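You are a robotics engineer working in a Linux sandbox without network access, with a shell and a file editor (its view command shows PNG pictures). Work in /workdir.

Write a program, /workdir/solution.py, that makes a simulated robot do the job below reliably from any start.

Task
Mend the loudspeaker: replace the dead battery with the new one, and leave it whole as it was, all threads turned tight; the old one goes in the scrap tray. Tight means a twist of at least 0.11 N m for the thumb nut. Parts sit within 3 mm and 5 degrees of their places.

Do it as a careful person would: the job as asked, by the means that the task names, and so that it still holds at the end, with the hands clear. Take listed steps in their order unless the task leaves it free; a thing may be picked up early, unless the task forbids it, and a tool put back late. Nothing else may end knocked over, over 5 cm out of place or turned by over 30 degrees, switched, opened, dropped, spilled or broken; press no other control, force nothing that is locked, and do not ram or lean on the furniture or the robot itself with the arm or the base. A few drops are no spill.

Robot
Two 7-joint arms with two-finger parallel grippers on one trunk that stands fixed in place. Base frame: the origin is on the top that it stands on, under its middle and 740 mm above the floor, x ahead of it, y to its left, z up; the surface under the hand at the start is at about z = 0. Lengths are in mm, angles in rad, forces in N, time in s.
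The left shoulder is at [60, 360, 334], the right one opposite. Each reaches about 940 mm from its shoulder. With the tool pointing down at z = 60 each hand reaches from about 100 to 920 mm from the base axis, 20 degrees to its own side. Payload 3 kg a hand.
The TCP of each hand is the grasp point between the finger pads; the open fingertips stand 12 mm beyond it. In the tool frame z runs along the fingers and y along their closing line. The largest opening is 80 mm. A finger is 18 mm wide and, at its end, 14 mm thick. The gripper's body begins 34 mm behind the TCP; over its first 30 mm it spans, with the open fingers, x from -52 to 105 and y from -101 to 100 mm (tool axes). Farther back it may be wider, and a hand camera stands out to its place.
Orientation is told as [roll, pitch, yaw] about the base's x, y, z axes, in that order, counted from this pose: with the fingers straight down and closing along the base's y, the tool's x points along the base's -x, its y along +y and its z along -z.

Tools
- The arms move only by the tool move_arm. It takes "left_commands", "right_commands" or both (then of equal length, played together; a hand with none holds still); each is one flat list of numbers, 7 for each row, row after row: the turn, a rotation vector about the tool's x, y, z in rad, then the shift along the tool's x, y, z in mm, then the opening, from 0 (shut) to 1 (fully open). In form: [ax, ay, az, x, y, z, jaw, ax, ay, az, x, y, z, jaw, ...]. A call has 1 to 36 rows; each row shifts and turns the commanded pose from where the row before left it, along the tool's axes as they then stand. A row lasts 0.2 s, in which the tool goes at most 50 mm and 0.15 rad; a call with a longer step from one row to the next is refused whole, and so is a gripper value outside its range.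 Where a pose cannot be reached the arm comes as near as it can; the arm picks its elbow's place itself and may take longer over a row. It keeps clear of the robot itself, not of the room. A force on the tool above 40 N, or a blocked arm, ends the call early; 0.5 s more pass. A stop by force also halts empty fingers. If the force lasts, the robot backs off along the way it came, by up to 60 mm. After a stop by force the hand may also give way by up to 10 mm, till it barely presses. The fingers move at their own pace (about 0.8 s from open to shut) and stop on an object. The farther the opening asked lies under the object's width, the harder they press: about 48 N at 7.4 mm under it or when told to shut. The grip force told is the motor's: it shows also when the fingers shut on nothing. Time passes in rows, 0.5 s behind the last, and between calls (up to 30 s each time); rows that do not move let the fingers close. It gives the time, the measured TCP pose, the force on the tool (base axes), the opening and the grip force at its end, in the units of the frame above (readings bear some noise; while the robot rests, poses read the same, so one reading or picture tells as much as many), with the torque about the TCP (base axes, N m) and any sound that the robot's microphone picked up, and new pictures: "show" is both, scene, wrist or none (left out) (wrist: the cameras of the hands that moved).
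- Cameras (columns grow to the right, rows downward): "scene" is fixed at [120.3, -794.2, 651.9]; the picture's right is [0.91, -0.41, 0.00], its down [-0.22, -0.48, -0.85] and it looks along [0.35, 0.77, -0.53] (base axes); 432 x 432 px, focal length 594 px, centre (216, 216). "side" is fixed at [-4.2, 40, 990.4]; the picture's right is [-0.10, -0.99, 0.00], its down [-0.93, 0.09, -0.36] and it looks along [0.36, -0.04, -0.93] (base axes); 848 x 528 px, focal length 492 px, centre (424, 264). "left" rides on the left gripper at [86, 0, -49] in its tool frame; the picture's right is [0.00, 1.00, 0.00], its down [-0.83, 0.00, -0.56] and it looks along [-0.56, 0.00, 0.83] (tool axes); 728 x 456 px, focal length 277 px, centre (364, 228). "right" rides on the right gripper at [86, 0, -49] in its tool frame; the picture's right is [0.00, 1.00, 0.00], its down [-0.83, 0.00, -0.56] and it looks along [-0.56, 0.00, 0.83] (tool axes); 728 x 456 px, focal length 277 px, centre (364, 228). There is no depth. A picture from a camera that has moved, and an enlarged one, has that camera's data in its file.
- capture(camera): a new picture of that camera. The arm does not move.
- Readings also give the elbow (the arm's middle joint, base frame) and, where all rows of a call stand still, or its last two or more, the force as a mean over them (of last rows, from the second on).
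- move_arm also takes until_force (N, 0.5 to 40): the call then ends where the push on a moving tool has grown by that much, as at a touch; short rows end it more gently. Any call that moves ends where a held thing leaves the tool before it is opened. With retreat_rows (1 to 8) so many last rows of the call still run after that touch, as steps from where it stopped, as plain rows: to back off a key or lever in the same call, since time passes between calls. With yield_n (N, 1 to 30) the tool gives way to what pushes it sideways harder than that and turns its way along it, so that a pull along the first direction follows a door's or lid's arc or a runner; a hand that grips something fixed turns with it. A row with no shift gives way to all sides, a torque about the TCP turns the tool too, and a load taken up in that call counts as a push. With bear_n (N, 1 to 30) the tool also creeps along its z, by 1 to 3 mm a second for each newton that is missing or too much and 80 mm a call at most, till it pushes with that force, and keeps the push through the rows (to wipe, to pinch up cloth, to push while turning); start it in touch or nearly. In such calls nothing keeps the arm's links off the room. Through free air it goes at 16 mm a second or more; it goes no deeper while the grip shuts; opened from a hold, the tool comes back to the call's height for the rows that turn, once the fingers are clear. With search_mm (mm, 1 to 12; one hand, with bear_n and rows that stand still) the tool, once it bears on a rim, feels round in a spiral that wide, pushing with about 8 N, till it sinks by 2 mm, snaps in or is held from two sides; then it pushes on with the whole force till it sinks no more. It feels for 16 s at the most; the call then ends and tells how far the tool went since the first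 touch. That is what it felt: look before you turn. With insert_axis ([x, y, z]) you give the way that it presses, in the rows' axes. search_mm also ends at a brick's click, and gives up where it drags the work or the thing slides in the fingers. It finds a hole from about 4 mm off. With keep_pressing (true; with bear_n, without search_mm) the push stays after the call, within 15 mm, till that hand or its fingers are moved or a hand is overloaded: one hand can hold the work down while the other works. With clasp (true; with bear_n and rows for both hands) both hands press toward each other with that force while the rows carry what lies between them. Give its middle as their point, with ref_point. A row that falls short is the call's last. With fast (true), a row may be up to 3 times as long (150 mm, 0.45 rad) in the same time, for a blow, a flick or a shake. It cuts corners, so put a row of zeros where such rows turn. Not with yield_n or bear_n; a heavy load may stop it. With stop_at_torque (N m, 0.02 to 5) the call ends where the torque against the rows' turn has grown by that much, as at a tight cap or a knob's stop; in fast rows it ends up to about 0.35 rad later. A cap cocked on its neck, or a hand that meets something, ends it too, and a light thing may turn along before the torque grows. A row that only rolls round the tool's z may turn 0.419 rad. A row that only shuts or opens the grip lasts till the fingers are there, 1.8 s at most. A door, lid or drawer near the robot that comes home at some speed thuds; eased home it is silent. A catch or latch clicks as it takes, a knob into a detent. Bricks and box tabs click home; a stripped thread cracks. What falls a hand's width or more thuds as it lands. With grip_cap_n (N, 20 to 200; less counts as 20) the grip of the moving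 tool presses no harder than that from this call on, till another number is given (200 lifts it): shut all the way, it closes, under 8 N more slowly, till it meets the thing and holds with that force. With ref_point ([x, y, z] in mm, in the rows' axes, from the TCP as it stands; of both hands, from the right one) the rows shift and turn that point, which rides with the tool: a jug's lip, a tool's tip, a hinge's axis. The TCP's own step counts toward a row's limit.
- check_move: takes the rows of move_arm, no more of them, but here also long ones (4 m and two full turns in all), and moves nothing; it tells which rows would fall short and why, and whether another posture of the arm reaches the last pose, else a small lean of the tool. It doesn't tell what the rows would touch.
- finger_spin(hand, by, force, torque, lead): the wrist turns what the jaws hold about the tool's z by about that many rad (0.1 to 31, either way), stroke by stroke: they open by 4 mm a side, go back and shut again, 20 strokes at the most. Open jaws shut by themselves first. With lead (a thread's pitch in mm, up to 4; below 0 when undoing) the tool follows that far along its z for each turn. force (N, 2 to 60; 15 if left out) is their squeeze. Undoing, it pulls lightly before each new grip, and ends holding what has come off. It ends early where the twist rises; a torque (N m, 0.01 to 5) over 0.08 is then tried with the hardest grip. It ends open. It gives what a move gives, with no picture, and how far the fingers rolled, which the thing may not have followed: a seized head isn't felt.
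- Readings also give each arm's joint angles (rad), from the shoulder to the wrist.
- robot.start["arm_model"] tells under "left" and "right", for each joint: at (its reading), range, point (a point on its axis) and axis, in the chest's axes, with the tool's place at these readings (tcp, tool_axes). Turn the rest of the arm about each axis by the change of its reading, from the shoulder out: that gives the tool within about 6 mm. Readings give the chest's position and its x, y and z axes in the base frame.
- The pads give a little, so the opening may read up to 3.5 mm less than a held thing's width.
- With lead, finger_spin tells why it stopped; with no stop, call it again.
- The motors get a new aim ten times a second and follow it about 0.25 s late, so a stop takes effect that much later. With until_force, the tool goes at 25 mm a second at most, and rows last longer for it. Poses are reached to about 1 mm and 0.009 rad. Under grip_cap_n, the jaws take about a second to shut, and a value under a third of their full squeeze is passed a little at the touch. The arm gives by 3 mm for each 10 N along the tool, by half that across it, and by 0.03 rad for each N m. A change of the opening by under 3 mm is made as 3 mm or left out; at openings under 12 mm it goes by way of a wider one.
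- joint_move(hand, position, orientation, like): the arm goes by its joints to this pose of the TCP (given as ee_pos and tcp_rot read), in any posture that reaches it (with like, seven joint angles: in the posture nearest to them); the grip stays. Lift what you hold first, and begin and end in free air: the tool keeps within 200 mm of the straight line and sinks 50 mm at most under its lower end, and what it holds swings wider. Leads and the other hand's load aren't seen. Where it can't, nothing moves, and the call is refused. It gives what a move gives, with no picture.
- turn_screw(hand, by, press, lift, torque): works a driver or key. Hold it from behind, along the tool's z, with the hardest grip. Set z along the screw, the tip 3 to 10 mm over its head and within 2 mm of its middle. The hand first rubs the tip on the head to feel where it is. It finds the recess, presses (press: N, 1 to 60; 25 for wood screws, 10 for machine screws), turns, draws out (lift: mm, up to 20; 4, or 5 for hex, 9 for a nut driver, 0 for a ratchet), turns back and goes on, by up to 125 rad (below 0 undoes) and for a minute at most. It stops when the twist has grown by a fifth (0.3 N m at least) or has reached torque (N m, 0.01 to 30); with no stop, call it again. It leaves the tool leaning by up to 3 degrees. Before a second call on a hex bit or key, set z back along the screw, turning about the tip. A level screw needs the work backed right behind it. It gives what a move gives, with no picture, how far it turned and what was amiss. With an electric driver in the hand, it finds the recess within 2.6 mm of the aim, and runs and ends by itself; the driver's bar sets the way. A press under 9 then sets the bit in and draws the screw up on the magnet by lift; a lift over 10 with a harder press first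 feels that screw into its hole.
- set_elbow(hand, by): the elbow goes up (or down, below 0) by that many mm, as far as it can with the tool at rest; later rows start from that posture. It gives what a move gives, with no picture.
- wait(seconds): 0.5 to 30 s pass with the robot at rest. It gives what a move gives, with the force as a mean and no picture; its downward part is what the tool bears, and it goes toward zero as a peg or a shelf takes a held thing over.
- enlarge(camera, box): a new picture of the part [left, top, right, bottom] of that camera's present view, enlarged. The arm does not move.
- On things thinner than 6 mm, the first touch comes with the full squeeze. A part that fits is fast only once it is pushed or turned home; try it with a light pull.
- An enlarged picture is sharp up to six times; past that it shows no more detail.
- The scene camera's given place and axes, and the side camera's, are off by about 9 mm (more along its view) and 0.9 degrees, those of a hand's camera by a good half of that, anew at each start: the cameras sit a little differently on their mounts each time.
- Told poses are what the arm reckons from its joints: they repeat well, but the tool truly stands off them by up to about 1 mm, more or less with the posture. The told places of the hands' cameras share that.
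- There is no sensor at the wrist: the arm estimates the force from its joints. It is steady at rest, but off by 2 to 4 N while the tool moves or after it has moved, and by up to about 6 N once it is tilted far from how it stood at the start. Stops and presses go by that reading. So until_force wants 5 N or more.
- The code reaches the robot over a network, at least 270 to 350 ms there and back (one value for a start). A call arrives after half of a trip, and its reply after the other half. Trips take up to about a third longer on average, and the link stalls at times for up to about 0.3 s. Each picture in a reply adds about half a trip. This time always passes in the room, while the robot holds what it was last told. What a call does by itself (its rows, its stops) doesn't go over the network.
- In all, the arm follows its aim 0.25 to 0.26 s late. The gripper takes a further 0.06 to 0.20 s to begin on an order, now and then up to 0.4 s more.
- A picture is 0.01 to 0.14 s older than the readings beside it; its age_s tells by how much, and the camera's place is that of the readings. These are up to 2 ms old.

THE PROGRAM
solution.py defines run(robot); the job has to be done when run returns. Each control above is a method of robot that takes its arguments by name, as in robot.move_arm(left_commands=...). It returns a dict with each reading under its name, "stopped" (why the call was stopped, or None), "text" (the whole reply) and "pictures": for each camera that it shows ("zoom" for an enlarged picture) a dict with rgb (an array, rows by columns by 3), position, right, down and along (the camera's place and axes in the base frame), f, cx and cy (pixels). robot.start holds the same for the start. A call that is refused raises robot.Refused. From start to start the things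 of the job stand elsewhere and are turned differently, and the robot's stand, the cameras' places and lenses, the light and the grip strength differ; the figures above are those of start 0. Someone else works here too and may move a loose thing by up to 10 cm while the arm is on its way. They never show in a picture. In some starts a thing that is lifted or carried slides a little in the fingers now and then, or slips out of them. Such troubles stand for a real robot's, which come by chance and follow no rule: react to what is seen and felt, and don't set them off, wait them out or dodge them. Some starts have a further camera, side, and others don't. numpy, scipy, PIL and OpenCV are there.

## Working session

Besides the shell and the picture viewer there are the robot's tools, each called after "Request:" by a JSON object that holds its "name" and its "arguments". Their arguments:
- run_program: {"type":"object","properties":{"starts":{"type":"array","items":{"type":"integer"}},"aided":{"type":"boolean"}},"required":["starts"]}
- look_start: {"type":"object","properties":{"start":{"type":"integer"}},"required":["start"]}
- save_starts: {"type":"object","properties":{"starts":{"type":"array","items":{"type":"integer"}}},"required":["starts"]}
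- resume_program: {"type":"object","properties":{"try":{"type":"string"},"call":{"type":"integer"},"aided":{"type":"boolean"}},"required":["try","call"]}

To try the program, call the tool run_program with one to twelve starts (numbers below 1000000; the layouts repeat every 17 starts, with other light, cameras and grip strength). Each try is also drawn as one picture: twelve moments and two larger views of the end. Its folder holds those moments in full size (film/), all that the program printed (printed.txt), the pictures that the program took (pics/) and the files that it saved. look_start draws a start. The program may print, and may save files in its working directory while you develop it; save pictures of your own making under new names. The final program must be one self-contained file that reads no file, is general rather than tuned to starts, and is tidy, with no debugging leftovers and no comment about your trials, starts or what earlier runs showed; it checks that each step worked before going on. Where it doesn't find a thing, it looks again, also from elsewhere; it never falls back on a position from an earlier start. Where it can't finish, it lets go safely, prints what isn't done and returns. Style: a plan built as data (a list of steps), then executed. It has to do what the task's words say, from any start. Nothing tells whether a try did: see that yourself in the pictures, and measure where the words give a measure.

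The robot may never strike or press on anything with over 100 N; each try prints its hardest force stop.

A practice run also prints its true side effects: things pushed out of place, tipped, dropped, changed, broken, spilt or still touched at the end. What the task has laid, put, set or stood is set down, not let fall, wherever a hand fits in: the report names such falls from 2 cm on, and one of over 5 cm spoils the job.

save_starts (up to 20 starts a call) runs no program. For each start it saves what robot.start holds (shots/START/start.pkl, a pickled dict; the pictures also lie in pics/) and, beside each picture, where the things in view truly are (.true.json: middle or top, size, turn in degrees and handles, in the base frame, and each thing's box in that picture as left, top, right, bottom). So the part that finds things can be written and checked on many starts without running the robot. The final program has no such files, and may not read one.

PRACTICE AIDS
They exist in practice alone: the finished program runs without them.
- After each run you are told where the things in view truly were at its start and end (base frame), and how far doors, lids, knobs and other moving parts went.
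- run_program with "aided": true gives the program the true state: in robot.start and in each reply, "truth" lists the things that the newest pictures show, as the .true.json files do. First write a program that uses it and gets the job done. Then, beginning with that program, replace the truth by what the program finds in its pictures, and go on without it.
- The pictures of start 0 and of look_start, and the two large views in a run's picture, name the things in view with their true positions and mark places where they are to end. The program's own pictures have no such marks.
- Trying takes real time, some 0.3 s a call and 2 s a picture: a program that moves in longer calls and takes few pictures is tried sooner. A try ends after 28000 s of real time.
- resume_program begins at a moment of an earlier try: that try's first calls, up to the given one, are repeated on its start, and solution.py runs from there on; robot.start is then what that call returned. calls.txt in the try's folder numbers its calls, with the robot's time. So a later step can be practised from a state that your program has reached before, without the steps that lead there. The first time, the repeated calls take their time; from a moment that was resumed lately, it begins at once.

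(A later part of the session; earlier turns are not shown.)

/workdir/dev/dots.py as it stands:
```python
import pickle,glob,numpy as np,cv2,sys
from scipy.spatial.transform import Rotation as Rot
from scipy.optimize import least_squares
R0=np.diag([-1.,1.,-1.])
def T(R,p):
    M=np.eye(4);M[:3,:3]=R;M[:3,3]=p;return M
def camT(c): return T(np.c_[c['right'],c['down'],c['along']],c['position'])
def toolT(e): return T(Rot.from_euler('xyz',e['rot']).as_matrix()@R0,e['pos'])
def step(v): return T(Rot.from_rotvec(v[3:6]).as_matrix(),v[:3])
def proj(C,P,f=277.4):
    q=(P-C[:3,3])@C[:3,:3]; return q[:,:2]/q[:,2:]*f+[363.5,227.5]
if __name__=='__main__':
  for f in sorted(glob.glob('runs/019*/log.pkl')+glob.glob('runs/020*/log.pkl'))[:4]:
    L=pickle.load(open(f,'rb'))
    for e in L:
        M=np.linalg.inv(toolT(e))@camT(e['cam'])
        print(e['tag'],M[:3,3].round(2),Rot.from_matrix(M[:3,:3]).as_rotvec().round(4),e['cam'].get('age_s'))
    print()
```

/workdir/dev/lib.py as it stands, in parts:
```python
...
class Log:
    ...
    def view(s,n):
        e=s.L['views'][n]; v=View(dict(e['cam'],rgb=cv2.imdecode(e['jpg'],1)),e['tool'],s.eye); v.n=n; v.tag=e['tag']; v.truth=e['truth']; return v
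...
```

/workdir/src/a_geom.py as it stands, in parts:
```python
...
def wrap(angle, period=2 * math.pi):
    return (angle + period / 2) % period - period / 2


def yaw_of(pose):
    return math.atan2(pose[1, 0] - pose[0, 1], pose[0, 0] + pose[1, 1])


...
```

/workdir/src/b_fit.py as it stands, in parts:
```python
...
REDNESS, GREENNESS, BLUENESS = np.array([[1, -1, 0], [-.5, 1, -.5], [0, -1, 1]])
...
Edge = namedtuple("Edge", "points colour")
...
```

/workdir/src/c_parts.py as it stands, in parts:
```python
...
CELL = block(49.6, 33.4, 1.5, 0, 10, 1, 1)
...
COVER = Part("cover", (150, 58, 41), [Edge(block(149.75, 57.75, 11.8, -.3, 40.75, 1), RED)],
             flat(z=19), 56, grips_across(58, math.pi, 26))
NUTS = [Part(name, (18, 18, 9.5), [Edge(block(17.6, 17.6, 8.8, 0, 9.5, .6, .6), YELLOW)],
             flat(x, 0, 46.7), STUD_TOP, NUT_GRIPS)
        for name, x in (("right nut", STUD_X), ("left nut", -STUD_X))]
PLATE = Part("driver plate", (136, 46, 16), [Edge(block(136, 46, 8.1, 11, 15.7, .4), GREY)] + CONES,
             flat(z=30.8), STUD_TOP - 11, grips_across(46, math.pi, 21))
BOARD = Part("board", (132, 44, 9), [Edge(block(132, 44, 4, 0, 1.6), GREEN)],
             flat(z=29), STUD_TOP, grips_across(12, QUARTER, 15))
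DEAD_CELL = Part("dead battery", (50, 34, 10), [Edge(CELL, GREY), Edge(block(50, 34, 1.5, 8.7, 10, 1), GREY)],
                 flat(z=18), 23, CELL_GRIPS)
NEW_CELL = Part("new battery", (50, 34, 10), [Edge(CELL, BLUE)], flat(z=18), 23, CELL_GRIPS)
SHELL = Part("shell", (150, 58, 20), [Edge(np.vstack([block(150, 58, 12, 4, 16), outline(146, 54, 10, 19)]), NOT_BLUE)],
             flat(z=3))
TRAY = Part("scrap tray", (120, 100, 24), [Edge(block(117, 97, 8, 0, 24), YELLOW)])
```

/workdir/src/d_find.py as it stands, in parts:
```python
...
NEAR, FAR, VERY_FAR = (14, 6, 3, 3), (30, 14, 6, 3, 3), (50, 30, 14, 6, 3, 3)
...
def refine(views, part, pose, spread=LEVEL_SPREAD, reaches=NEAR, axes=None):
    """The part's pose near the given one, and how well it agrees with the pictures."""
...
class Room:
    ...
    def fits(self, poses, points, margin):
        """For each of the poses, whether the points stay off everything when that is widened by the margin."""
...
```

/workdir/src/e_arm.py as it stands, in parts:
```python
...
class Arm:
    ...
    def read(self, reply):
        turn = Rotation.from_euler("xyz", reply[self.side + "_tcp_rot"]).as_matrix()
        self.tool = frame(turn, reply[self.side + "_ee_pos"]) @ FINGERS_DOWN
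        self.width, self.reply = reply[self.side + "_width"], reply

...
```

View /workdir/v/a.png

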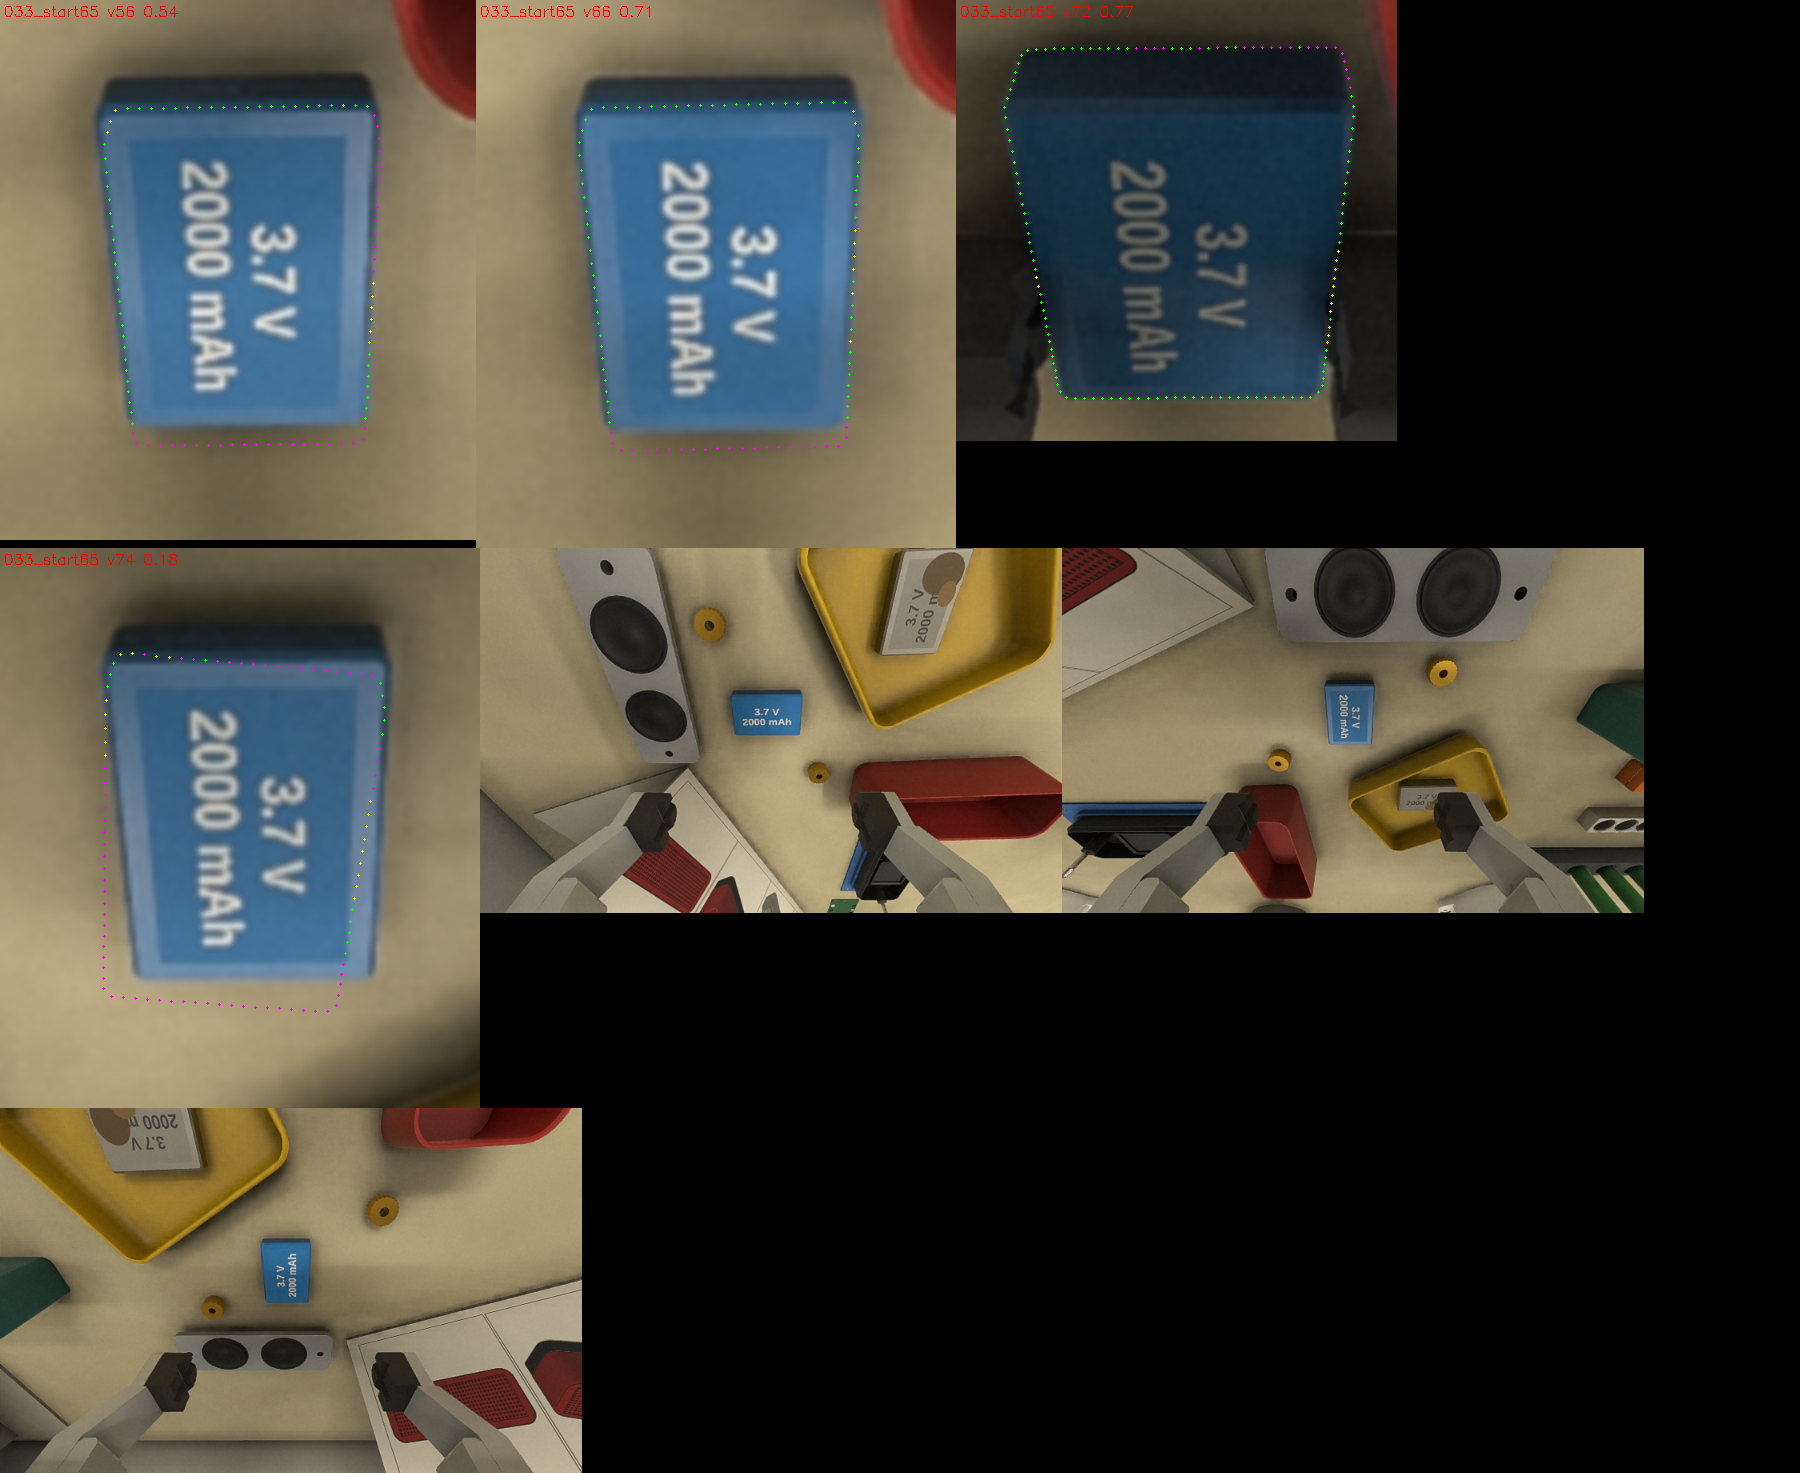

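```bash
cd /workdir && cat > dev/bench.py <<'EOF'
exec(open('dev/lib.py').read())
from collections import defaultdict
NM={'cover':'grille cover','driver plate':'driver plate','board':'amplifier board','new battery':'new battery','dead battery':'dead battery','left nut':'thumb nut','right nut':'thumb nut','shell':'speaker back shell','scrap tray':'scrap tray'}
def cases(names,pats=('02[3-9]','03','04','05')):
    for pat in pats:
      for d in sorted(glob.glob('runs/'+pat+'*')):
        if not os.path.exists(d+'/log.pkl'): continue
        try: L=Log(d[5:]); L.fits[0]
        except Exception: continue
        seen=set()
        for f in L.fits:
            tag=f['tag'].split('>')[-1]
            if f['part'] not in names or (f['view'],f['part']) in seen or tag not in('inspect','inspect_speaker','grasp','lay_aside','scrap','check_tray'): continue
            seen.add((f['view'],f['part'])); e=L.L['views'][f['view']]
            t=[o for o in e['truth'] or [] if o['name']==NM[f['part']] and 'centre' in o]
            if not t: continue
            t=min(t,key=lambda o:math.dist(o['centre'][:2],f['prior'][:2,3]))
            if (t.get('tilt') or 0)>2 or f['prior'][2,2]<.99 or math.dist(t['centre'][:2],f['prior'][:2,3])>12: continue
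            yield d[5:],L,f,tag,t
def score(C,part,show=0):
    R=defaultdict(list); W=[]
    for d,v,f,tag,t in C:
        p,a=refine([v],part,f['prior'],reaches=FAR if tag in('inspect','lay_aside') else NEAR)
        e=math.dist(p[:2,3],t['centre'][:2]); y=0 if part in NUTS else abs(math.degrees(wrap(yaw_of(p)-math.radians(t['yaw']),math.pi)))
        R[tag].append((e,y,a)); W.append((a-e/10,d,v.n,tag,round(e,1),round(y,1),round(a,2)))
    for k,r in R.items():
        r=np.array(r); print('   %-16s n%3d err'%(k,len(r)),np.percentile(r[:,0],[50,95,100]).round(1),'yaw',np.percentile(r[:,1],[95,100]).round(1),'agr',np.percentile(r[:,2],[0,5,50]).round(2))
    for w in sorted(W)[:show]: print('     ',*w[1:])
def load(names): return [(d,L.view(f['view']),f,tag,t) for d,L,f,tag,t in cases(names)]
if __name__=='__main__':
    for part in (COVER,NUTS[0],PLATE,BOARD,DEAD_CELL,NEW_CELL,SHELL,TRAY):
        if sys.argv[1:] and not any(a in part.name for a in sys.argv[1:]): continue
        print(part.name); score(load([part.name]+(['left nut'] if part in NUTS else [])),part,3)
EOF
cat > dev/q.py <<'EOF'
__name__='x'; exec(open('dev/bench.py').read())
C=load(['new battery'])
for col in ([(.85,.3),(.3,.2)],[(.65,.25),(.2,.15)],[(.55,.2),(.15,.15)],[(.5,.15),(.15,.1)]):
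    NEW_CELL.edges=[Edge(CELL,[(BLUENESS-REDNESS,*col[0]),(BLUENESS,*col[1])])]; print(col); score(C,NEW_CELL,2)
EOF
python dev/q.py > /tmp/o1 & python dev/bench.py cover nut plate board dead shell tray; wait; cat /tmp/o1
```

```text
cover
   inspect_speaker  n 61 err [0.4 1.1 1.5] yaw [0.4 0.5] agr [0.87 0.98 1.  ]
   grasp            n 73 err [0.5 1.2 2.8] yaw [0.7 2.6] agr [0.54 0.6  0.9 ]
   lay_aside        n 43 err [0.5 1.2 1.3] yaw [0.4 0.5] agr [0.85 0.98 1.  ]
   inspect          n 29 err [0.6 0.9 0.9] yaw [0.4 0.6] agr [0.77 0.98 1.  ]
      033_start65 132 grasp 2.8 2.6 0.54
      023_start18 68 grasp 1.0 1.2 0.56
      030_start44 91 grasp 1.0 0.5 0.57
right nut
   lay_aside        n 72 err [0.6 1.2 2. ] yaw [0. 0.] agr [0.5  0.82 0.97]
   inspect          n 49 err [0.5 1.3 1.5] yaw [0. 0.] agr [0.93 0.95 1.  ]
   grasp            n 46 err [0.6 1.2 1.5] yaw [0. 0.] agr [0.42 0.7  0.83]
      025_start41 72 grasp 0.5 0 0.42
      031_start57 25 lay_aside 0.8 0 0.5
      031_start58 74 grasp 0.7 0 0.51
driver plate
   inspect_speaker  n211 err [0.6 1.5 2. ] yaw [0.6 1. ] agr [0.61 0.89 0.94]
   grasp            n 75 err [0.6 1.4 2. ] yaw [0.6 0.7] agr [0.32 0.54 0.81]
   lay_aside        n 45 err [0.6 1.3 2.1] yaw [0.6 0.6] agr [0.92 0.94 0.99]
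   inspect          n 43 err [0.6 1.6 1.8] yaw [0.6 0.7] agr [0.91 0.92 1.  ]
      023_start0 55 grasp 1.2 0.6 0.38
      030_start42 49 grasp 0.5 0.3 0.32
      031_start54 58 grasp 1.6 0.3 0.54
board
   inspect_speaker  n 61 err [0.7 1.4 1.7] yaw [0.5 0.7] agr [0.56 0.68 0.77]
   grasp            n 58 err [0.7 1.6 1.7] yaw [0.6 0.8] agr [0.41 0.51 0.67]
   lay_aside        n 33 err [0.5 1.3 1.5] yaw [0.6 0.8] agr [0.81 0.86 0.9 ]
   inspect          n 31 err [0.5 1.3 1.7] yaw [0.6 0.7] agr [0.78 0.79 0.9 ]
      031_start51 33 grasp 1.7 0.6 0.41
      031_start60 33 grasp 0.4 0.6 0.41
      031_start53 33 grasp 0.9 0.6 0.5
dead battery
   inspect_speaker  n 29 err [0.6 1.1 1.1] yaw [0.6 0.7] agr [0.84 0.85 0.87]
   grasp            n 33 err [0.7 3.8 4.5] yaw [0.7 1.4] agr [0.23 0.24 0.56]
   scrap            n 28 err [0.8 1.2 1.6] yaw [1.1 1.4] agr [0.42 0.48 0.62]
   inspect          n  4 err [3.  3.1 3.2] yaw [0.9 0.9] agr [0.73 0.73 0.73]
      025_start39 47 grasp 4.5 0.0 0.24
      025_start39 50 grasp 3.9 0.4 0.23
      025_start39 44 grasp 3.8 0.9 0.23
shell
   inspect_speaker  n106 err [0.5 1.2 2.6] yaw [0.3 0.5] agr [0.65 0.83 1.  ]
      033_start61 73 inspect_speaker 0.9 0.1 0.66
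      033_start61 71 inspect_speaker 0.9 0.1 0.65
      033_start61 75 inspect_speaker 0.9 0.1 0.66
scrap tray
   scrap            n 18 err [0.7 2.2 3.1] yaw [0.8 1. ] agr [0.38 0.39 0.53]
   check_tray       n 19 err [1.2 2.5 3. ] yaw [0.6 0.7] agr [0.29 0.34 0.54]
      031_start60 39 check_tray 3.0 0.5 0.29
      025_start47 39 scrap 3.1 0.4 0.43
      031_start54 39 check_tray 2.4 0.4 0.45
[(0.85, 0.3), (0.3, 0.2)]
   inspect          n 94 err [0.7 3.9 4.2] yaw [1.1 1.9] agr [0.51 0.54 0.96]
   grasp            n 61 err [0.9 1.5 4. ] yaw [0.7 1. ] agr [0.5  0.52 0.86]
   inspect_speaker  n 26 err [0.5 1.1 1.2] yaw [0.7 0.9] agr [0.99 0.99 1.  ]
   lay_aside        n 32 err [0.7 3.  5.7] yaw [1.3 6.2] agr [0.18 0.6  0.95]
      033_start65 74 lay_aside 5.7 6.2 0.18
      030_start44 97 grasp 4.0 0.6 0.52
[(0.65, 0.25), (0.2, 0.15)]
   inspect          n 94 err [0.7 2.5 3.8] yaw [0.8 1.3] agr [0.53 0.66 0.99]
   grasp            n 61 err [0.8 1.4 3. ] yaw [0.7 1.5] agr [0.53 0.59 0.91]
   inspect_speaker  n 26 err [0.5 1.1 1.2] yaw [0.7 0.9] agr [0.88 0.95 0.99]
   lay_aside        n 32 err [0.6 1.4 2.6] yaw [1.2 1.3] agr [0.58 0.71 0.97]
      033_start65 58 inspect 3.7 0.6 0.53
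      033_start65 64 inspect 3.6 0.2 0.54
[(0.55, 0.2), (0.15, 0.15)]
   inspect          n 94 err [0.6 1.3 3.6] yaw [0.7 0.9] agr [0.55 0.76 1.  ]
   grasp            n 61 err [0.8 1.4 3.1] yaw [0.7 1. ] agr [0.5  0.59 0.9 ]
   inspect_speaker  n 26 err [0.6 1.1 1.2] yaw [0.7 1. ] agr [0.81 0.86 0.98]
   lay_aside        n 32 err [0.6 1.4 2.5] yaw [1.2 1.3] agr [0.6  0.72 0.98]
      033_start65 58 inspect 3.6 0.3 0.55
      033_start65 60 inspect 3.6 0.3 0.58
[(0.5, 0.15), (0.15, 0.1)]
   inspect          n 94 err [0.6 1.2 1.6] yaw [0.7 0.8] agr [0.76 0.82 1.  ]
   grasp            n 61 err [0.8 1.4 3.1] yaw [0.7 1.1] agr [0.51 0.62 0.91]
   inspect_speaker  n 26 err [0.6 1.2 1.4] yaw [0.6 1. ] agr [0.76 0.84 0.97]
   lay_aside        n 32 err [0.6 1.1 1.9] yaw [1.1 1.3] agr [0.72 0.77 0.99]
      033_start58 45 grasp 1.2 0.4 0.51
      025_start43 45 grasp 1.4 0.1 0.59
```

```bash
cd /workdir && wc -l src/*.py && cat src/a_geom.py src/b_fit.py
```

```text
  114 src/a_geom.py
  138 src/b_fit.py
   81 src/c_parts.py
  217 src/d_find.py
  123 src/e_arm.py
  419 src/f_hand.py
  307 src/g_job.py
   57 src/z_debug.py
 1456 total
"""Replace the loudspeaker's dead battery with the right arm and its hand camera."""
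import contextlib
import math
from collections import namedtuple

import cv2
import numpy as np
from scipy import ndimage
from scipy.optimize import least_squares
from scipy.spatial.transform import Rotation

QUARTER = math.pi / 2
FINGERS_DOWN = np.diag([-1.0, 1.0, -1.0, 1.0])


class Setback(Exception):
    """A step did not work this time."""


# ---------------------------------------------------------------- poses (4 x 4, mm)

def frame(rotation, position):
    result = np.eye(4)
    result[:3, :3], result[:3, 3] = rotation, position
    return result


def nudge(step):
    """The pose that shifts by step[:3] and turns by the rotation vector step[3:]."""
    return frame(cv2.Rodrigues(np.array(step[3:6], float))[0], step[:3])


def step_of(pose):
    """The opposite of nudge."""
    return np.r_[pose[:3, 3], Rotation.from_matrix(pose[:3, :3]).as_rotvec()]


def size_of(change):
    """A measure in mm for a change of pose; a turn counts as seen 25 mm from its axis."""
    return float(np.linalg.norm(step_of(change) * [1, 1, 1, 25, 25, 25]))


def flat(x=0.0, y=0.0, z=0.0, yaw=0.0):
    return nudge([x, y, z, 0, 0, yaw])


def hand_pose(x, y, z, yaw, pitch=0.0):
    """Fingers down; a positive pitch lifts the camera's side."""
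    return flat(x, y, z, yaw) @ nudge([0, 0, 0, 0, pitch, 0]) @ FINGERS_DOWN


def inverse(pose):
    return frame(pose[:3, :3].T, -pose[:3, :3].T @ pose[:3, 3])


def carry(pose, points):
    return points @ pose[:3, :3].T + pose[:3, 3]


def raised(pose, height):
    return flat(z=height) @ pose


def wrap(angle, period=2 * math.pi):
    return (angle + period / 2) % period - period / 2


def yaw_of(pose):
    return math.atan2(pose[1, 0] - pose[0, 1], pose[0, 0] + pose[1, 1])


def tilt_of(pose):
    return math.acos(np.clip(pose[2, 2], -1, 1))


def levelled(pose, z):
    return flat(pose[0, 3], pose[1, 3], z, math.atan2(pose[1, 0], pose[0, 0]))


def rolled(quarters):
    """So many quarter turns about the x axis."""
    return nudge([0, 0, 0, quarters * QUARTER, 0, 0])


def side_of(pose):
    """By how many quarter turns a part is rolled over."""
    return round(math.atan2(pose[2, 1], pose[2, 2]) / QUARTER) % 4


def apart(one, other):
    """The level distance between two poses."""
    return float(np.linalg.norm(one[:2, 3] - other[:2, 3]))


def outline(length, width, radius, z, x=0.0):
    """The corner points of a level rounded rectangle, counter-clockwise."""
    points = []
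    for corner, (sx, sy) in enumerate([(1, 1), (-1, 1), (-1, -1), (1, -1)]):
        for angle in np.linspace(0, QUARTER, 9) + corner * QUARTER:
            points.append([x + sx * (length / 2 - radius) + radius * math.cos(angle),
                           sy * (width / 2 - radius) + radius * math.sin(angle), z])
    return np.array(points)


def circle(diameter, z, x=0.0):
    return outline(diameter, diameter, diameter / 2, z, x)


def block(length, width, radius, low, high, bevel=0.0, foot_bevel=0.0):
    """The corner points of a rounded block whose top and bottom edges may be bevelled."""
    layers = [(foot_bevel, low), (0, low + foot_bevel), (0, high - bevel), (bevel, high)]
    return np.vstack([outline(length - 2 * inset, width - 2 * inset, max(radius - inset, 0), z) for inset, z in layers])


# ---------------------------------------------------------------- pictures

GAMMA = 2.2

# A colour is a list of soft limits (weights of log red, green and blue; threshold; softness),
# in a picture that is scaled so that the table top is neutral.
REDNESS, GREENNESS, BLUENESS = np.array([[1, -1, 0], [-.5, 1, -.5], [0, -1, 1]])
YELLOWNESS, BRIGHTNESS = np.array([[.5, .5, -1], [1 / 3] * 3])
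RED = [(REDNESS, .27, .15), (BLUENESS, -.25, .15)]
GREEN = [(-REDNESS, .17, .1), (GREENNESS, .1, .08)]
BLUE = [(BLUENESS - REDNESS, .85, .3), (BLUENESS, .3, .2)]
YELLOW = [(YELLOWNESS, .5, .3), (-REDNESS, -.55, .2)]
BLACK = [(-BRIGHTNESS, .85, .3), (REDNESS, -.35, .2), (-REDNESS, -.35, .2)]
NOT_BLUE = [(REDNESS - BLUENESS, -.7, .25)]
GREY = [(-YELLOWNESS, .13, .08), (YELLOWNESS, -.55, .15), (BRIGHTNESS, -.95, .25), (REDNESS, -.3, .15)]

# An edge is the convex outline of some points as a camera sees it, with a colour on its inner side.
Edge = namedtuple("Edge", "points colour")


def likeness(scaled, colour):
    """How much each pixel has the colour, from 0 to 1."""
    logs = np.log(scaled)
    return np.clip(np.min([.5 + (logs @ weights - level) / (2 * soft) for weights, level, soft in colour], 0), 0, 1)


class View:
    """A picture of the hand camera, and the pose of the tool when it was taken."""

    def __init__(self, picture, tool, eye):
        self.tool, self.eye = tool, eye
        self.focal, self.centre = picture["f"], np.array([picture["cx"], picture["cy"]]) - .5
        light = ((picture["rgb"] + 8.0) / (eye.table_colour + 8)).astype(np.float32) ** GAMMA
        self.scaled = cv2.GaussianBlur(light, (0, 0), .6) ** (1 / GAMMA)
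        self.size = np.array(self.scaled.shape[1::-1])

    @property
    def camera(self):
        return self.tool @ self.eye.mount

    def project(self, points, camera=None):
        seen = carry(inverse(self.camera if camera is None else camera), points)
        return seen[:, :2] / np.maximum(seen[:, 2:], 5) * self.focal + self.centre

    def on_level(self, pixels, z):
        """Where the rays through these pixels meet the height z."""
        camera = self.camera
        rays = np.c_[(np.asarray(pixels, float) - self.centre) / self.focal, np.ones(len(pixels))] @ camera[:3, :3].T
        return camera[:3, 3] + rays * ((z - camera[2, 3]) / np.minimum(rays[:, 2], -.05))[:, None]

    def shows(self, pixels, border=0):
        return np.all((pixels >= border) & (pixels <= self.size - 1 - border), axis=-1)

    def sample(self, pixels):
        return cv2.remap(self.scaled, pixels.astype(np.float32), None, cv2.INTER_LINEAR,
                         borderMode=cv2.BORDER_REPLICATE)

    def silhouette(self, points, margin=0):
        mask = np.zeros(self.scaled.shape[:2], np.uint8)
        hull = cv2.convexHull(np.clip(self.project(points), -5000, 5000).round().astype(np.int32))
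        cv2.fillConvexPoly(mask, hull, 1)
        if margin:
            cv2.polylines(mask, [hull], True, 1, 2 * margin)
        return mask > 0

    def trace(self, edge, pose, reach):
        """Model points along an edge, with the picture's nearest matching edge points.

        Gives the model points, the edge's normals, the pixels found, and which were found."""
        corners = self.project(carry(pose, edge.points))
        order = cv2.convexHull(corners.astype(np.float32), returnPoints=False).ravel()
        sides = corners[np.roll(order, -1)] - corners[order]
        lengths = np.linalg.norm(sides, axis=1) + 1e-9
        ends = np.cumsum(lengths)
        along = (np.arange(count := int(np.clip(ends[-1] / 3, 24, 240))) + .5) * ends[-1] / count
        side = np.searchsorted(ends, along)
        share = ((ends[side] - along) / lengths[side])[:, None]
        points = edge.points[order[side]] * share + edge.points[np.roll(order, -1)[side]] * (1 - share)
        pixels = self.project(carry(pose, points))
        normals = (sides / lengths[:, None])[side][:, ::-1] * [1, -1]
        inside = self.shows(pixels, 4)
        if not inside.any():
            return points[:0], normals[:0], pixels[:0], inside[:0]
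        points, pixels, normals = points[inside], pixels[inside], normals[inside]

        offsets = np.arange(-reach - 4, reach + 4.1, .5)
        profile = self.sample(pixels[:, None] + normals[:, None] * offsets[:, None])
        drop = ndimage.correlate1d(likeness(profile, edge.colour), [.2] * 5 + [0] + [-.2] * 5, axis=1, mode="nearest")
        drop[:, np.abs(offsets) > reach] = 0
        best = np.argmax(drop - .15 * np.abs(offsets) / reach, axis=1)
        rows, light = np.arange(len(best)), profile ** GAMMA
        found = drop[rows, best] > .35
        change = light[rows, np.minimum(best + 4, len(offsets) - 1)] - light[rows, np.maximum(best - 3, 0)]
        steepness = np.maximum(np.einsum("nsc,nc->ns", np.gradient(light, axis=1), change), 1e-7) ** 2
        offset = offsets[best]
        for _ in range(3):
            weight = steepness * np.exp(-.5 * ((offsets - offset[:, None]) / 1.2) ** 2)
            offset = weight @ offsets / weight.sum(1)
        return points, normals, pixels + normals * offset[:, None], found


def align(sightings, spread, reaches):
    """Finds the parameters that lay model edges on the pictures' edges.

    A sighting is (view, edges, placing); placing(parameters) gives the part's pose and the camera's mount.
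    spread is how far each parameter may lie from zero. Gives the parameters and the share of the edges
    in view that agree with the pictures."""
    spread = np.array(spread, float)
    values, agreement = np.zeros(len(spread)), 0.0
    for reach in reaches:
        matches, total = [], 0
        for view, edges, placing in sightings:
            pose, mount = placing(values)
            as_seen = view.camera @ inverse(view.tool @ mount) @ pose
            points, normals, pixels, found = map(np.concatenate, zip(*[view.trace(e, as_seen, reach) for e in edges]))
            matches.append((view, placing, points[found], normals[found], pixels[found]))
            total += len(found)

        def misses(trial):
            result = []
            for view, placing, points, normals, pixels in matches:
                pose, mount = placing(trial)
                result.append(np.sum((view.project(carry(pose, points), view.tool @ mount) - pixels) * normals, 1))
            return np.concatenate(result)

        if len(misses(values)) < 12:
            return values, 0.0
        tolerance = max(.5, reach / 6)
        for turn in range(5):
            miss = misses(values)
            slope = np.array([misses(values + d) - miss for d in np.diag(spread) * 1e-3]).T * 1e3
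            weight = 1 / (1 + (miss / (tolerance * (3 if turn == 0 else 1))) ** 2) / (2 * tolerance) ** 2
            values = values - spread * np.linalg.solve(slope.T * weight @ slope + np.eye(len(spread)),
                                                       slope.T * weight @ miss + values / spread)
        agreement = np.sum(np.abs(misses(values)) < .45 * reach) / max(total, 24)
    return values, float(agreement)
```

```bash
cd /workdir && cat src/c_parts.py
```

```text
# ---------------------------------------------------------------- the parts

# pose: the hand in the part's frame. width: between the pads. side: the side that the part has to lie on.
# suits: whether the part can be fitted from this grip or, from another side, handed over to be turned.
Grip = namedtuple("Grip", "pose width side suits")


class Part:
    """Its frame lies in the middle of its underside, x along its length; the speaker's lies on the table.

    seat is its place in the speaker's frame, entry the height of its underside where it first meets the speaker."""

    def __init__(self, name, size, edges, seat=None, entry=0.0, grips=()):
        self.name, self.size, self.edges, self.seat, self.entry = name, size, edges, seat, entry
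        low, high = edges[0].points[:, 2].min(), edges[0].points[:, 2].max()
        self.middle, self.section = flat(z=(low + high) / 2), (size[1], high - low)
        self.thin = high - low < size[1] / 5
        shifts = [0, *np.outer([size[0] / 4, size[0] / 2 - 10], [-1, 1]).ravel()] if size[0] > size[1] else [0]
        self.grips = [*grips, *[self.spare_grip(side, shift, pitch, flip) for side in range(4)
                                for pitch in (0, -.3, .3, .6) for flip in (0, math.pi) for shift in shifts]]

    def edges_at(self, pose):
        """The edges that show from above: the first is its outline, the others lie on its top."""
        return self.edges if pose[2, 2] > .5 else self.edges[:1]

    def look_alikes(self, pose):
        """The pose, and the three others that give the same outline."""
        return [pose @ self.middle @ flat(yaw=yaw) @ rolled(roll) @ inverse(self.middle)
                for roll in (0, 2) for yaw in (0, math.pi)]

    def rest(self, side):
        """Its pose when it lies on the table on that side."""
        return raised(rolled(side), -carry(rolled(side), body_of(self.size))[:, 2].min())

    def spare_grip(self, side, shift, pitch=0.0, flip=0.0):
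        """A grip across the part as it lies on that side."""
        width, height = self.section[::-1] if side % 2 else self.section
        above = height / 2 - np.clip(height - 1.5, 4.5, 20) + 12 * math.cos(pitch) + 9 * math.sin(abs(pitch))
        pose = self.middle @ rolled(-side) @ flat(yaw=flip) @ hand_pose(shift, 0, above, 0, pitch)
        return Grip(pose, width, side, side > 0 and pitch <= 0 and self.size[0] / 2 - shift > 36)


def grips_across(width, yaw, height, shifts=(0,), pitches=(0, .3), suits=True):
    """The ways to grip an upright part across one width: the plain ones first, then turned round and leaning."""
    return [Grip(flat(yaw=yaw + flip) @ hand_pose(shift, 0, height, 0, pitch), width, 0, suits and not (flip or pitch))
            for pitch in pitches for flip in (0, math.pi) for shift in shifts]


def body_of(size):
    return block(size[0], size[1], min(size[1] / 5, 10), 0, size[2])


STUD_X, STUD_TOP, TRAY_FLOOR = 58.0, 53.0, 4.0
THREAD_LEAD, THREAD_TURN, NUT_ON_STUD = .8 / math.tau, 38.0, 51.4  # mm for each rad; rad; mm
JIG_SIZES, SPEAKER_SIZE = [(190, 84, 2), (160, 68, 8)], (150, 58, 61)
CELL = block(49.6, 33.4, 1.5, 0, 10, 1, 1)
CELL_GRIPS = (grips_across(34, math.pi, 17.3, (0, -12, 12), (0, .3, -.3, .6))
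              + grips_across(50, QUARTER, 17.3, (0, -7, 7), (0, .3, -.3, .6), suits=False))
NUT_GRIPS = [Grip(hand_pose(0, 0, height, math.pi + turn, pitch), 17.5, 0, not pitch)
             for pitch, height in ((0, 14.3), (.3, 16)) for turn in sorted(np.arange(-5, 7) * math.pi / 6, key=abs)]
NUT_GRIPS += [Grip(flat(z=4.75) @ rolled(-side) @ hand_pose(0, 0, 10, turn, pitch), 17.5, side, True)
              for side in (1, 3) for pitch in (0, -.3) for turn in (QUARTER, -QUARTER)]
CONES = [Edge(np.vstack([circle(41, 15.6, x), circle(40, 16.6, x)]), BLACK) for x in (-26, 26)]

COVER = Part("cover", (150, 58, 41), [Edge(block(149.75, 57.75, 11.8, -.3, 40.75, 1), RED)],
             flat(z=19), 56, grips_across(58, math.pi, 26))
NUTS = [Part(name, (18, 18, 9.5), [Edge(block(17.6, 17.6, 8.8, 0, 9.5, .6, .6), YELLOW)],
             flat(x, 0, 46.7), STUD_TOP, NUT_GRIPS)
        for name, x in (("right nut", STUD_X), ("left nut", -STUD_X))]
PLATE = Part("driver plate", (136, 46, 16), [Edge(block(136, 46, 8.1, 11, 15.7, .4), GREY)] + CONES,
             flat(z=30.8), STUD_TOP - 11, grips_across(46, math.pi, 21))
BOARD = Part("board", (132, 44, 9), [Edge(block(132, 44, 4, 0, 1.6), GREEN)],
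             flat(z=29), STUD_TOP, grips_across(12, QUARTER, 15))
DEAD_CELL = Part("dead battery", (50, 34, 10), [Edge(CELL, GREY), Edge(block(50, 34, 1.5, 8.7, 10, 1), GREY)],
                 flat(z=18), 23, CELL_GRIPS)
NEW_CELL = Part("new battery", (50, 34, 10), [Edge(CELL, BLUE)], flat(z=18), 23, CELL_GRIPS)
SHELL = Part("shell", (150, 58, 20), [Edge(np.vstack([block(150, 58, 12, 4, 16), outline(146, 54, 10, 19)]), NOT_BLUE)],
             flat(z=3))
TRAY = Part("scrap tray", (120, 100, 24), [Edge(block(117, 97, 8, 0, 24), YELLOW)])
```

```bash
cd /workdir && cat src/d_find.py
```

```text
# ---------------------------------------------------------------- finding things

CELL_MM = 2.5
GROUND = np.stack(np.meshgrid(np.arange(0, 760, CELL_MM), np.arange(-620, 720, CELL_MM), indexing="ij"), -1)

# How far a pose may be off (three shifts, three turns): lying level or anyhow; slid or twisted between the fingers.
LEVEL_SPREAD, LOOSE_SPREAD = (6, 6, .01, 1e-4, 1e-4, .1), (15, 15, 15, .4, .4, .3)
SLIDE_SPREAD, TWIST_SPREAD = (.3, .3, 4, .005, .005, .005), (4, 1, 4, .02, .1, .02)
# How far from the model an edge is looked for, round by round (px).
NEAR, FAR, VERY_FAR = (14, 6, 3, 3), (30, 14, 6, 3, 3), (50, 30, 14, 6, 3, 3)


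class Eye:
    """What is known about the hand camera: its pose on the tool and the table's colour in its pictures."""

    def __init__(self, picture, tool):
        axes = np.c_[picture["right"], picture["down"], picture["along"]]
        self.mount = inverse(tool) @ frame(Rotation.from_matrix(axes).as_matrix(), picture["position"])
        self.table_colour = np.full(3, 128.0)

    def learn_table(self, view):
        near = GROUND[(np.abs(GROUND[..., 0] - 270) < 140) & (np.abs(GROUND[..., 1] - 50) < 280)][::7]
        pixels = view.project(np.c_[near, np.zeros(len(near))])
        shade = np.median(view.sample(pixels[view.shows(pixels)][None])[0], axis=0)
        self.table_colour = (self.table_colour + 8) * shade - 8
        view.scaled /= shade

    def calibrate(self, views, cover):
        """Corrects the mount from several views of the closed speaker; gives the cover's pose, or None."""
        def placing(values):
            return cover @ flat(values[6], values[7], 0, values[8]), self.mount @ nudge(values[:6])

        values, agreement = align([(view, COVER.edges, placing) for view in views],
                                  [10] * 3 + [.01] * 3 + [15, 15, .05], VERY_FAR)
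        if agreement < .7:
            return None
        cover, self.mount = placing(values)
        return cover


def refine(views, part, pose, spread=LEVEL_SPREAD, reaches=NEAR, axes=None):
    """The part's pose near the given one, and how well it agrees with the pictures."""
    axes = flat(*(pose @ part.middle)[:3, 3]) if axes is None else axes

    def placing(values):
        return axes @ nudge(values) @ inverse(axes) @ pose, views[0].eye.mount

    values, agreement = align([(view, part.edges_at(pose), placing) for view in views], spread, reaches)
    return placing(values)[0], agreement


def bare_table(view):
    """The pixels that show the table top."""
    logs = cv2.GaussianBlur(np.log(view.scaled), (0, 0), 1.2)
    plain = ((logs @ YELLOWNESS > -.06) & (logs @ YELLOWNESS < .16)
             & (np.abs(logs @ REDNESS) < .09) & (logs @ BRIGHTNESS > -.9))
    labels, count = ndimage.label(ndimage.binary_opening(plain, iterations=2))
    areas = np.bincount(labels.ravel(), minlength=count + 1)
    areas[0] = 0
    return areas[labels] > 4000


def overhead(view, z):
    """The picture as a map of the ground grid at height z, and the cells that it covers."""
    pixels = view.project(np.c_[GROUND.reshape(-1, 2), np.full(GROUND[..., 0].size, z)]).reshape(GROUND.shape)
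    return pixels, view.shows(pixels)


def stencil(points, gap):
    """A filter that answers to a colour just inside the points' outline, and to other colours outside."""
    corners = points[:, 1::-1] / CELL_MM
    half = int(np.abs(corners).max() + gap / CELL_MM + 5)
    inside = np.zeros((2 * half + 1,) * 2, np.uint8)
    cv2.fillConvexPoly(inside, cv2.convexHull(((corners + half) * 16).round().astype(np.int32)), 1, shift=4)
    depth = (ndimage.distance_transform_edt(inside) - ndimage.distance_transform_edt(1 - inside)) * CELL_MM
    inner, outer = (depth > 0) & (depth < 11), (depth < -gap) & (depth > -gap - 7)
    return (inner / inner.sum() - outer / outer.sum()).astype(np.float32)


def candidates(view, part, rest):
    """Rough poses, with their scores, at which the part's colours show if it lies as in rest; the best first."""
    middle = (rest @ part.middle)[2, 3]
    pixels, covered = overhead(view, middle)
    patch, gap = view.sample(pixels), .3 * part.middle[2, 3] + 2
    edges = part.edges_at(rest)
    colours = [(likeness(patch, edge.colour) * covered).astype(np.float32) for edge in edges]
    yaws = np.arange(0, math.pi, math.pi / 18) if part.size[0] > part.size[1] or side_of(rest) % 2 else [0.0]
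    poses = [flat(yaw=yaw) @ rest for yaw in yaws]
    scores = np.array([np.mean([cv2.filter2D(colour, -1, stencil(carry(pose, edge.points), gap))
                                for edge, colour in zip(edges, colours)], 0) for pose in poses])
    best = scores.max(0)
    peaks = np.argwhere((best == ndimage.maximum_filter(best, int(part.size[1] / CELL_MM))) & (best > .3))
    return [(flat(*GROUND[row, column]) @ poses[scores[:, row, column].argmax()], best[row, column])
            for row, column in sorted(peaks, key=lambda peak: -best[tuple(peak)])[:8]]


def search(view, part, z=0.0):
    """The poses at which the part shows lying flat at height z with bare table round it, the best first."""
    table, found = ndimage.binary_fill_holes(bare_table(view)), []
    for rough, score in candidates(view, part, flat(z=z)):
        pose, agreement = refine([view], part, rough, reaches=(10, 6, 5))
        body = carry(pose, body_of(part.size))
        surround = view.silhouette(body, 8) & ~view.silhouette(body, 4)
        if agreement > .5 and surround.any() and table[surround].mean() > .3:
            found.append((agreement * score, pose))
    return [pose for _, pose in sorted(found, key=lambda entry: -entry[0])]


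def triangulate(views, part, plausible):
    """The pose of a part that may lie anyhow and on anything, and how well it agrees with the pictures."""
    rests = [raised(part.rest(side), z) for side in (0, 2 if part.thin else 1) for z in (0, 25, 50)]
    roughs = [pose for rest in rests for pose, _ in candidates(views[0], part, rest) if plausible(pose)]
    fits = [refine(views, part, rough, LOOSE_SPREAD, (30, 20, 14, 6, 4)) for rough in roughs]
    return max([fit for fit in fits if plausible(fit[0])], key=lambda fit: fit[1], default=(None, 0.0))


def face_of(view, part, pose):
    """The pattern on a part's top, in the part's own frame and without the shading."""
    x, y = np.meshgrid(*[np.linspace(-1, 1, int(1.5 * size)) * (size / 2 - 3) for size in part.size[:2]])
    points = carry(pose, np.c_[x.ravel(), y.ravel(), np.full(x.size, part.edges[0].points[:, 2].max())])
    face = np.log(view.sample(view.project(points).reshape(*x.shape, 2)))
    return cv2.GaussianBlur(face, (0, 0), .8) - cv2.GaussianBlur(face, (0, 0), 8)


def label_side(face):
    """Above 0 where a battery's long line of print lies on the -y side, below 0 on the other."""
    x, y = np.meshgrid(np.linspace(-1, 1, face.shape[1]), np.linspace(-1, 1, face.shape[0]))
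    ink = np.sum(face ** 2, axis=2) * x ** 2 * (np.abs(y) < .85)
    return float(-np.sum(ink * np.sign(y)) / np.sum(ink))


def resemblance(views, part, pose, face):
    """How much the part's top looks like the known face; a middling value where no picture shows that top."""
    rays = [(inverse(pose @ flat(z=part.size[2])) @ view.camera)[:3, 3] for view in views]
    return max([cv2.matchTemplate(face_of(view, part, pose), face[3:-3, 3:-3], cv2.TM_CCOEFF_NORMED).max()
                for view, ray in zip(views, rays) if ray[2] > .35 * np.linalg.norm(ray)], default=.35)


# ---------------------------------------------------------------- room to move

TALLEST, FINGERTIP = 290.0, 12.0
ROBOT_FOOTPRINTS = [(flat(), (104, 104, 60)), (flat(), (146, 62, 103)),
                    *[(flat(20, y), (240, 200, 70)) for y in (-360, 360)],
                    *[(flat(60, y), (200, 200, 400)) for y in (-360, 360)]]


def cells_of(points):
    index = np.rint((points[..., :2] - GROUND[0, 0]) / CELL_MM).astype(int)
    return np.clip(index[..., 0], 0, GROUND.shape[0] - 1), np.clip(index[..., 1], 0, GROUND.shape[1] - 1)


def stamp(heights, pose, size):
    corners = carry(pose, body_of(size))
    mask = np.zeros(heights.shape, np.uint8)
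    cv2.fillConvexPoly(mask, cv2.convexHull(np.c_[cells_of(corners)[::-1]].astype(np.int32)), 1)
    np.maximum(heights, mask * corners[:, 2].max(), out=heights)


def carve(views, known):
    """The greatest height that unknown things can have on each cell, given the table that the views show."""
    heights = np.full(GROUND.shape[:2], TALLEST, np.float32)
    for view in views:
        clear = bare_table(view)
        for pose, size in known:
            clear |= view.silhouette(carry(pose, body_of(size)), 5)
        clear = (~ndimage.binary_opening(~clear, iterations=2, border_value=1)).astype(np.uint8)
        for z in np.arange(0.0, TALLEST, 8):
            pixels, covered = overhead(view, z)
            heights[(cv2.remap(clear, pixels.astype(np.float32), None, cv2.INTER_NEAREST) > 0)
                    & covered & (heights > z)] = z
    beyond = GROUND[:, 0, 0] > 400
    overhang = np.maximum.accumulate(heights[beyond], 0)
    heights[beyond] = np.where(overhang > 100, overhang, heights[beyond])
    for pose, size in ROBOT_FOOTPRINTS:
        stamp(heights, pose, size)
    return heights


def mesh(x_low, x_high, y_low, y_high, z):
    x, y = np.meshgrid(np.linspace(x_low, x_high, int((x_high - x_low) / 12) + 2),
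                       np.linspace(y_low, y_high, int((y_high - y_low) / 12) + 2))
    return np.c_[x.ravel(), y.ravel(), np.full(x.size, z)]


def underside(part, z=0.0):
    return mesh(-part.size[0] / 2, part.size[0] / 2, -part.size[1] / 2, part.size[1] / 2, z)


def gripper_points(opening):
    """Points on the underside of the gripper, in the tool frame."""
    finger = np.vstack([mesh(-9, 9, opening / 2, opening / 2 + 14, FINGERTIP),
                        mesh(-10, 10, opening / 2 + 20, opening / 2 + 27, -10)])
    return np.vstack([finger, finger * [1, -1, 1], mesh(-30, 30, -101, 101, -34), mesh(40, 105, -26, 26, -34),
                      mesh(-52, -45, -40, 40, -45), circle(130, -130)[::3], circle(150, -220)[::3]])


class Room:
    """A map of heights, and what fits above it."""

    def __init__(self, heights):
        self.heights, self.widened = heights, {}

    def fits(self, poses, points, margin):
        """For each of the poses, whether the points stay off everything when that is widened by the margin."""
        if margin not in self.widened:
            disc = cv2.getStructuringElement(cv2.MORPH_ELLIPSE, (2 * round(abs(margin) / CELL_MM) + 1,) * 2)
            self.widened[margin] = (cv2.dilate if margin > 0 else cv2.erode)(self.heights, disc)
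        poses = np.asarray(poses)
        placed = points @ poses[:, :3, :3].transpose(0, 2, 1) + poses[:, None, :3, 3]
        below = self.widened[margin][cells_of(placed)]
        return np.all((below == 0) | (placed[..., 2] > below + 2), axis=1)

    def cost(self, poses, points, fines):
        """For each of the poses, the sum of the fines for the margins that it does not keep."""
        return sum(fine * ~self.fits(poses, points, margin) for margin, fine in fines.items())
```

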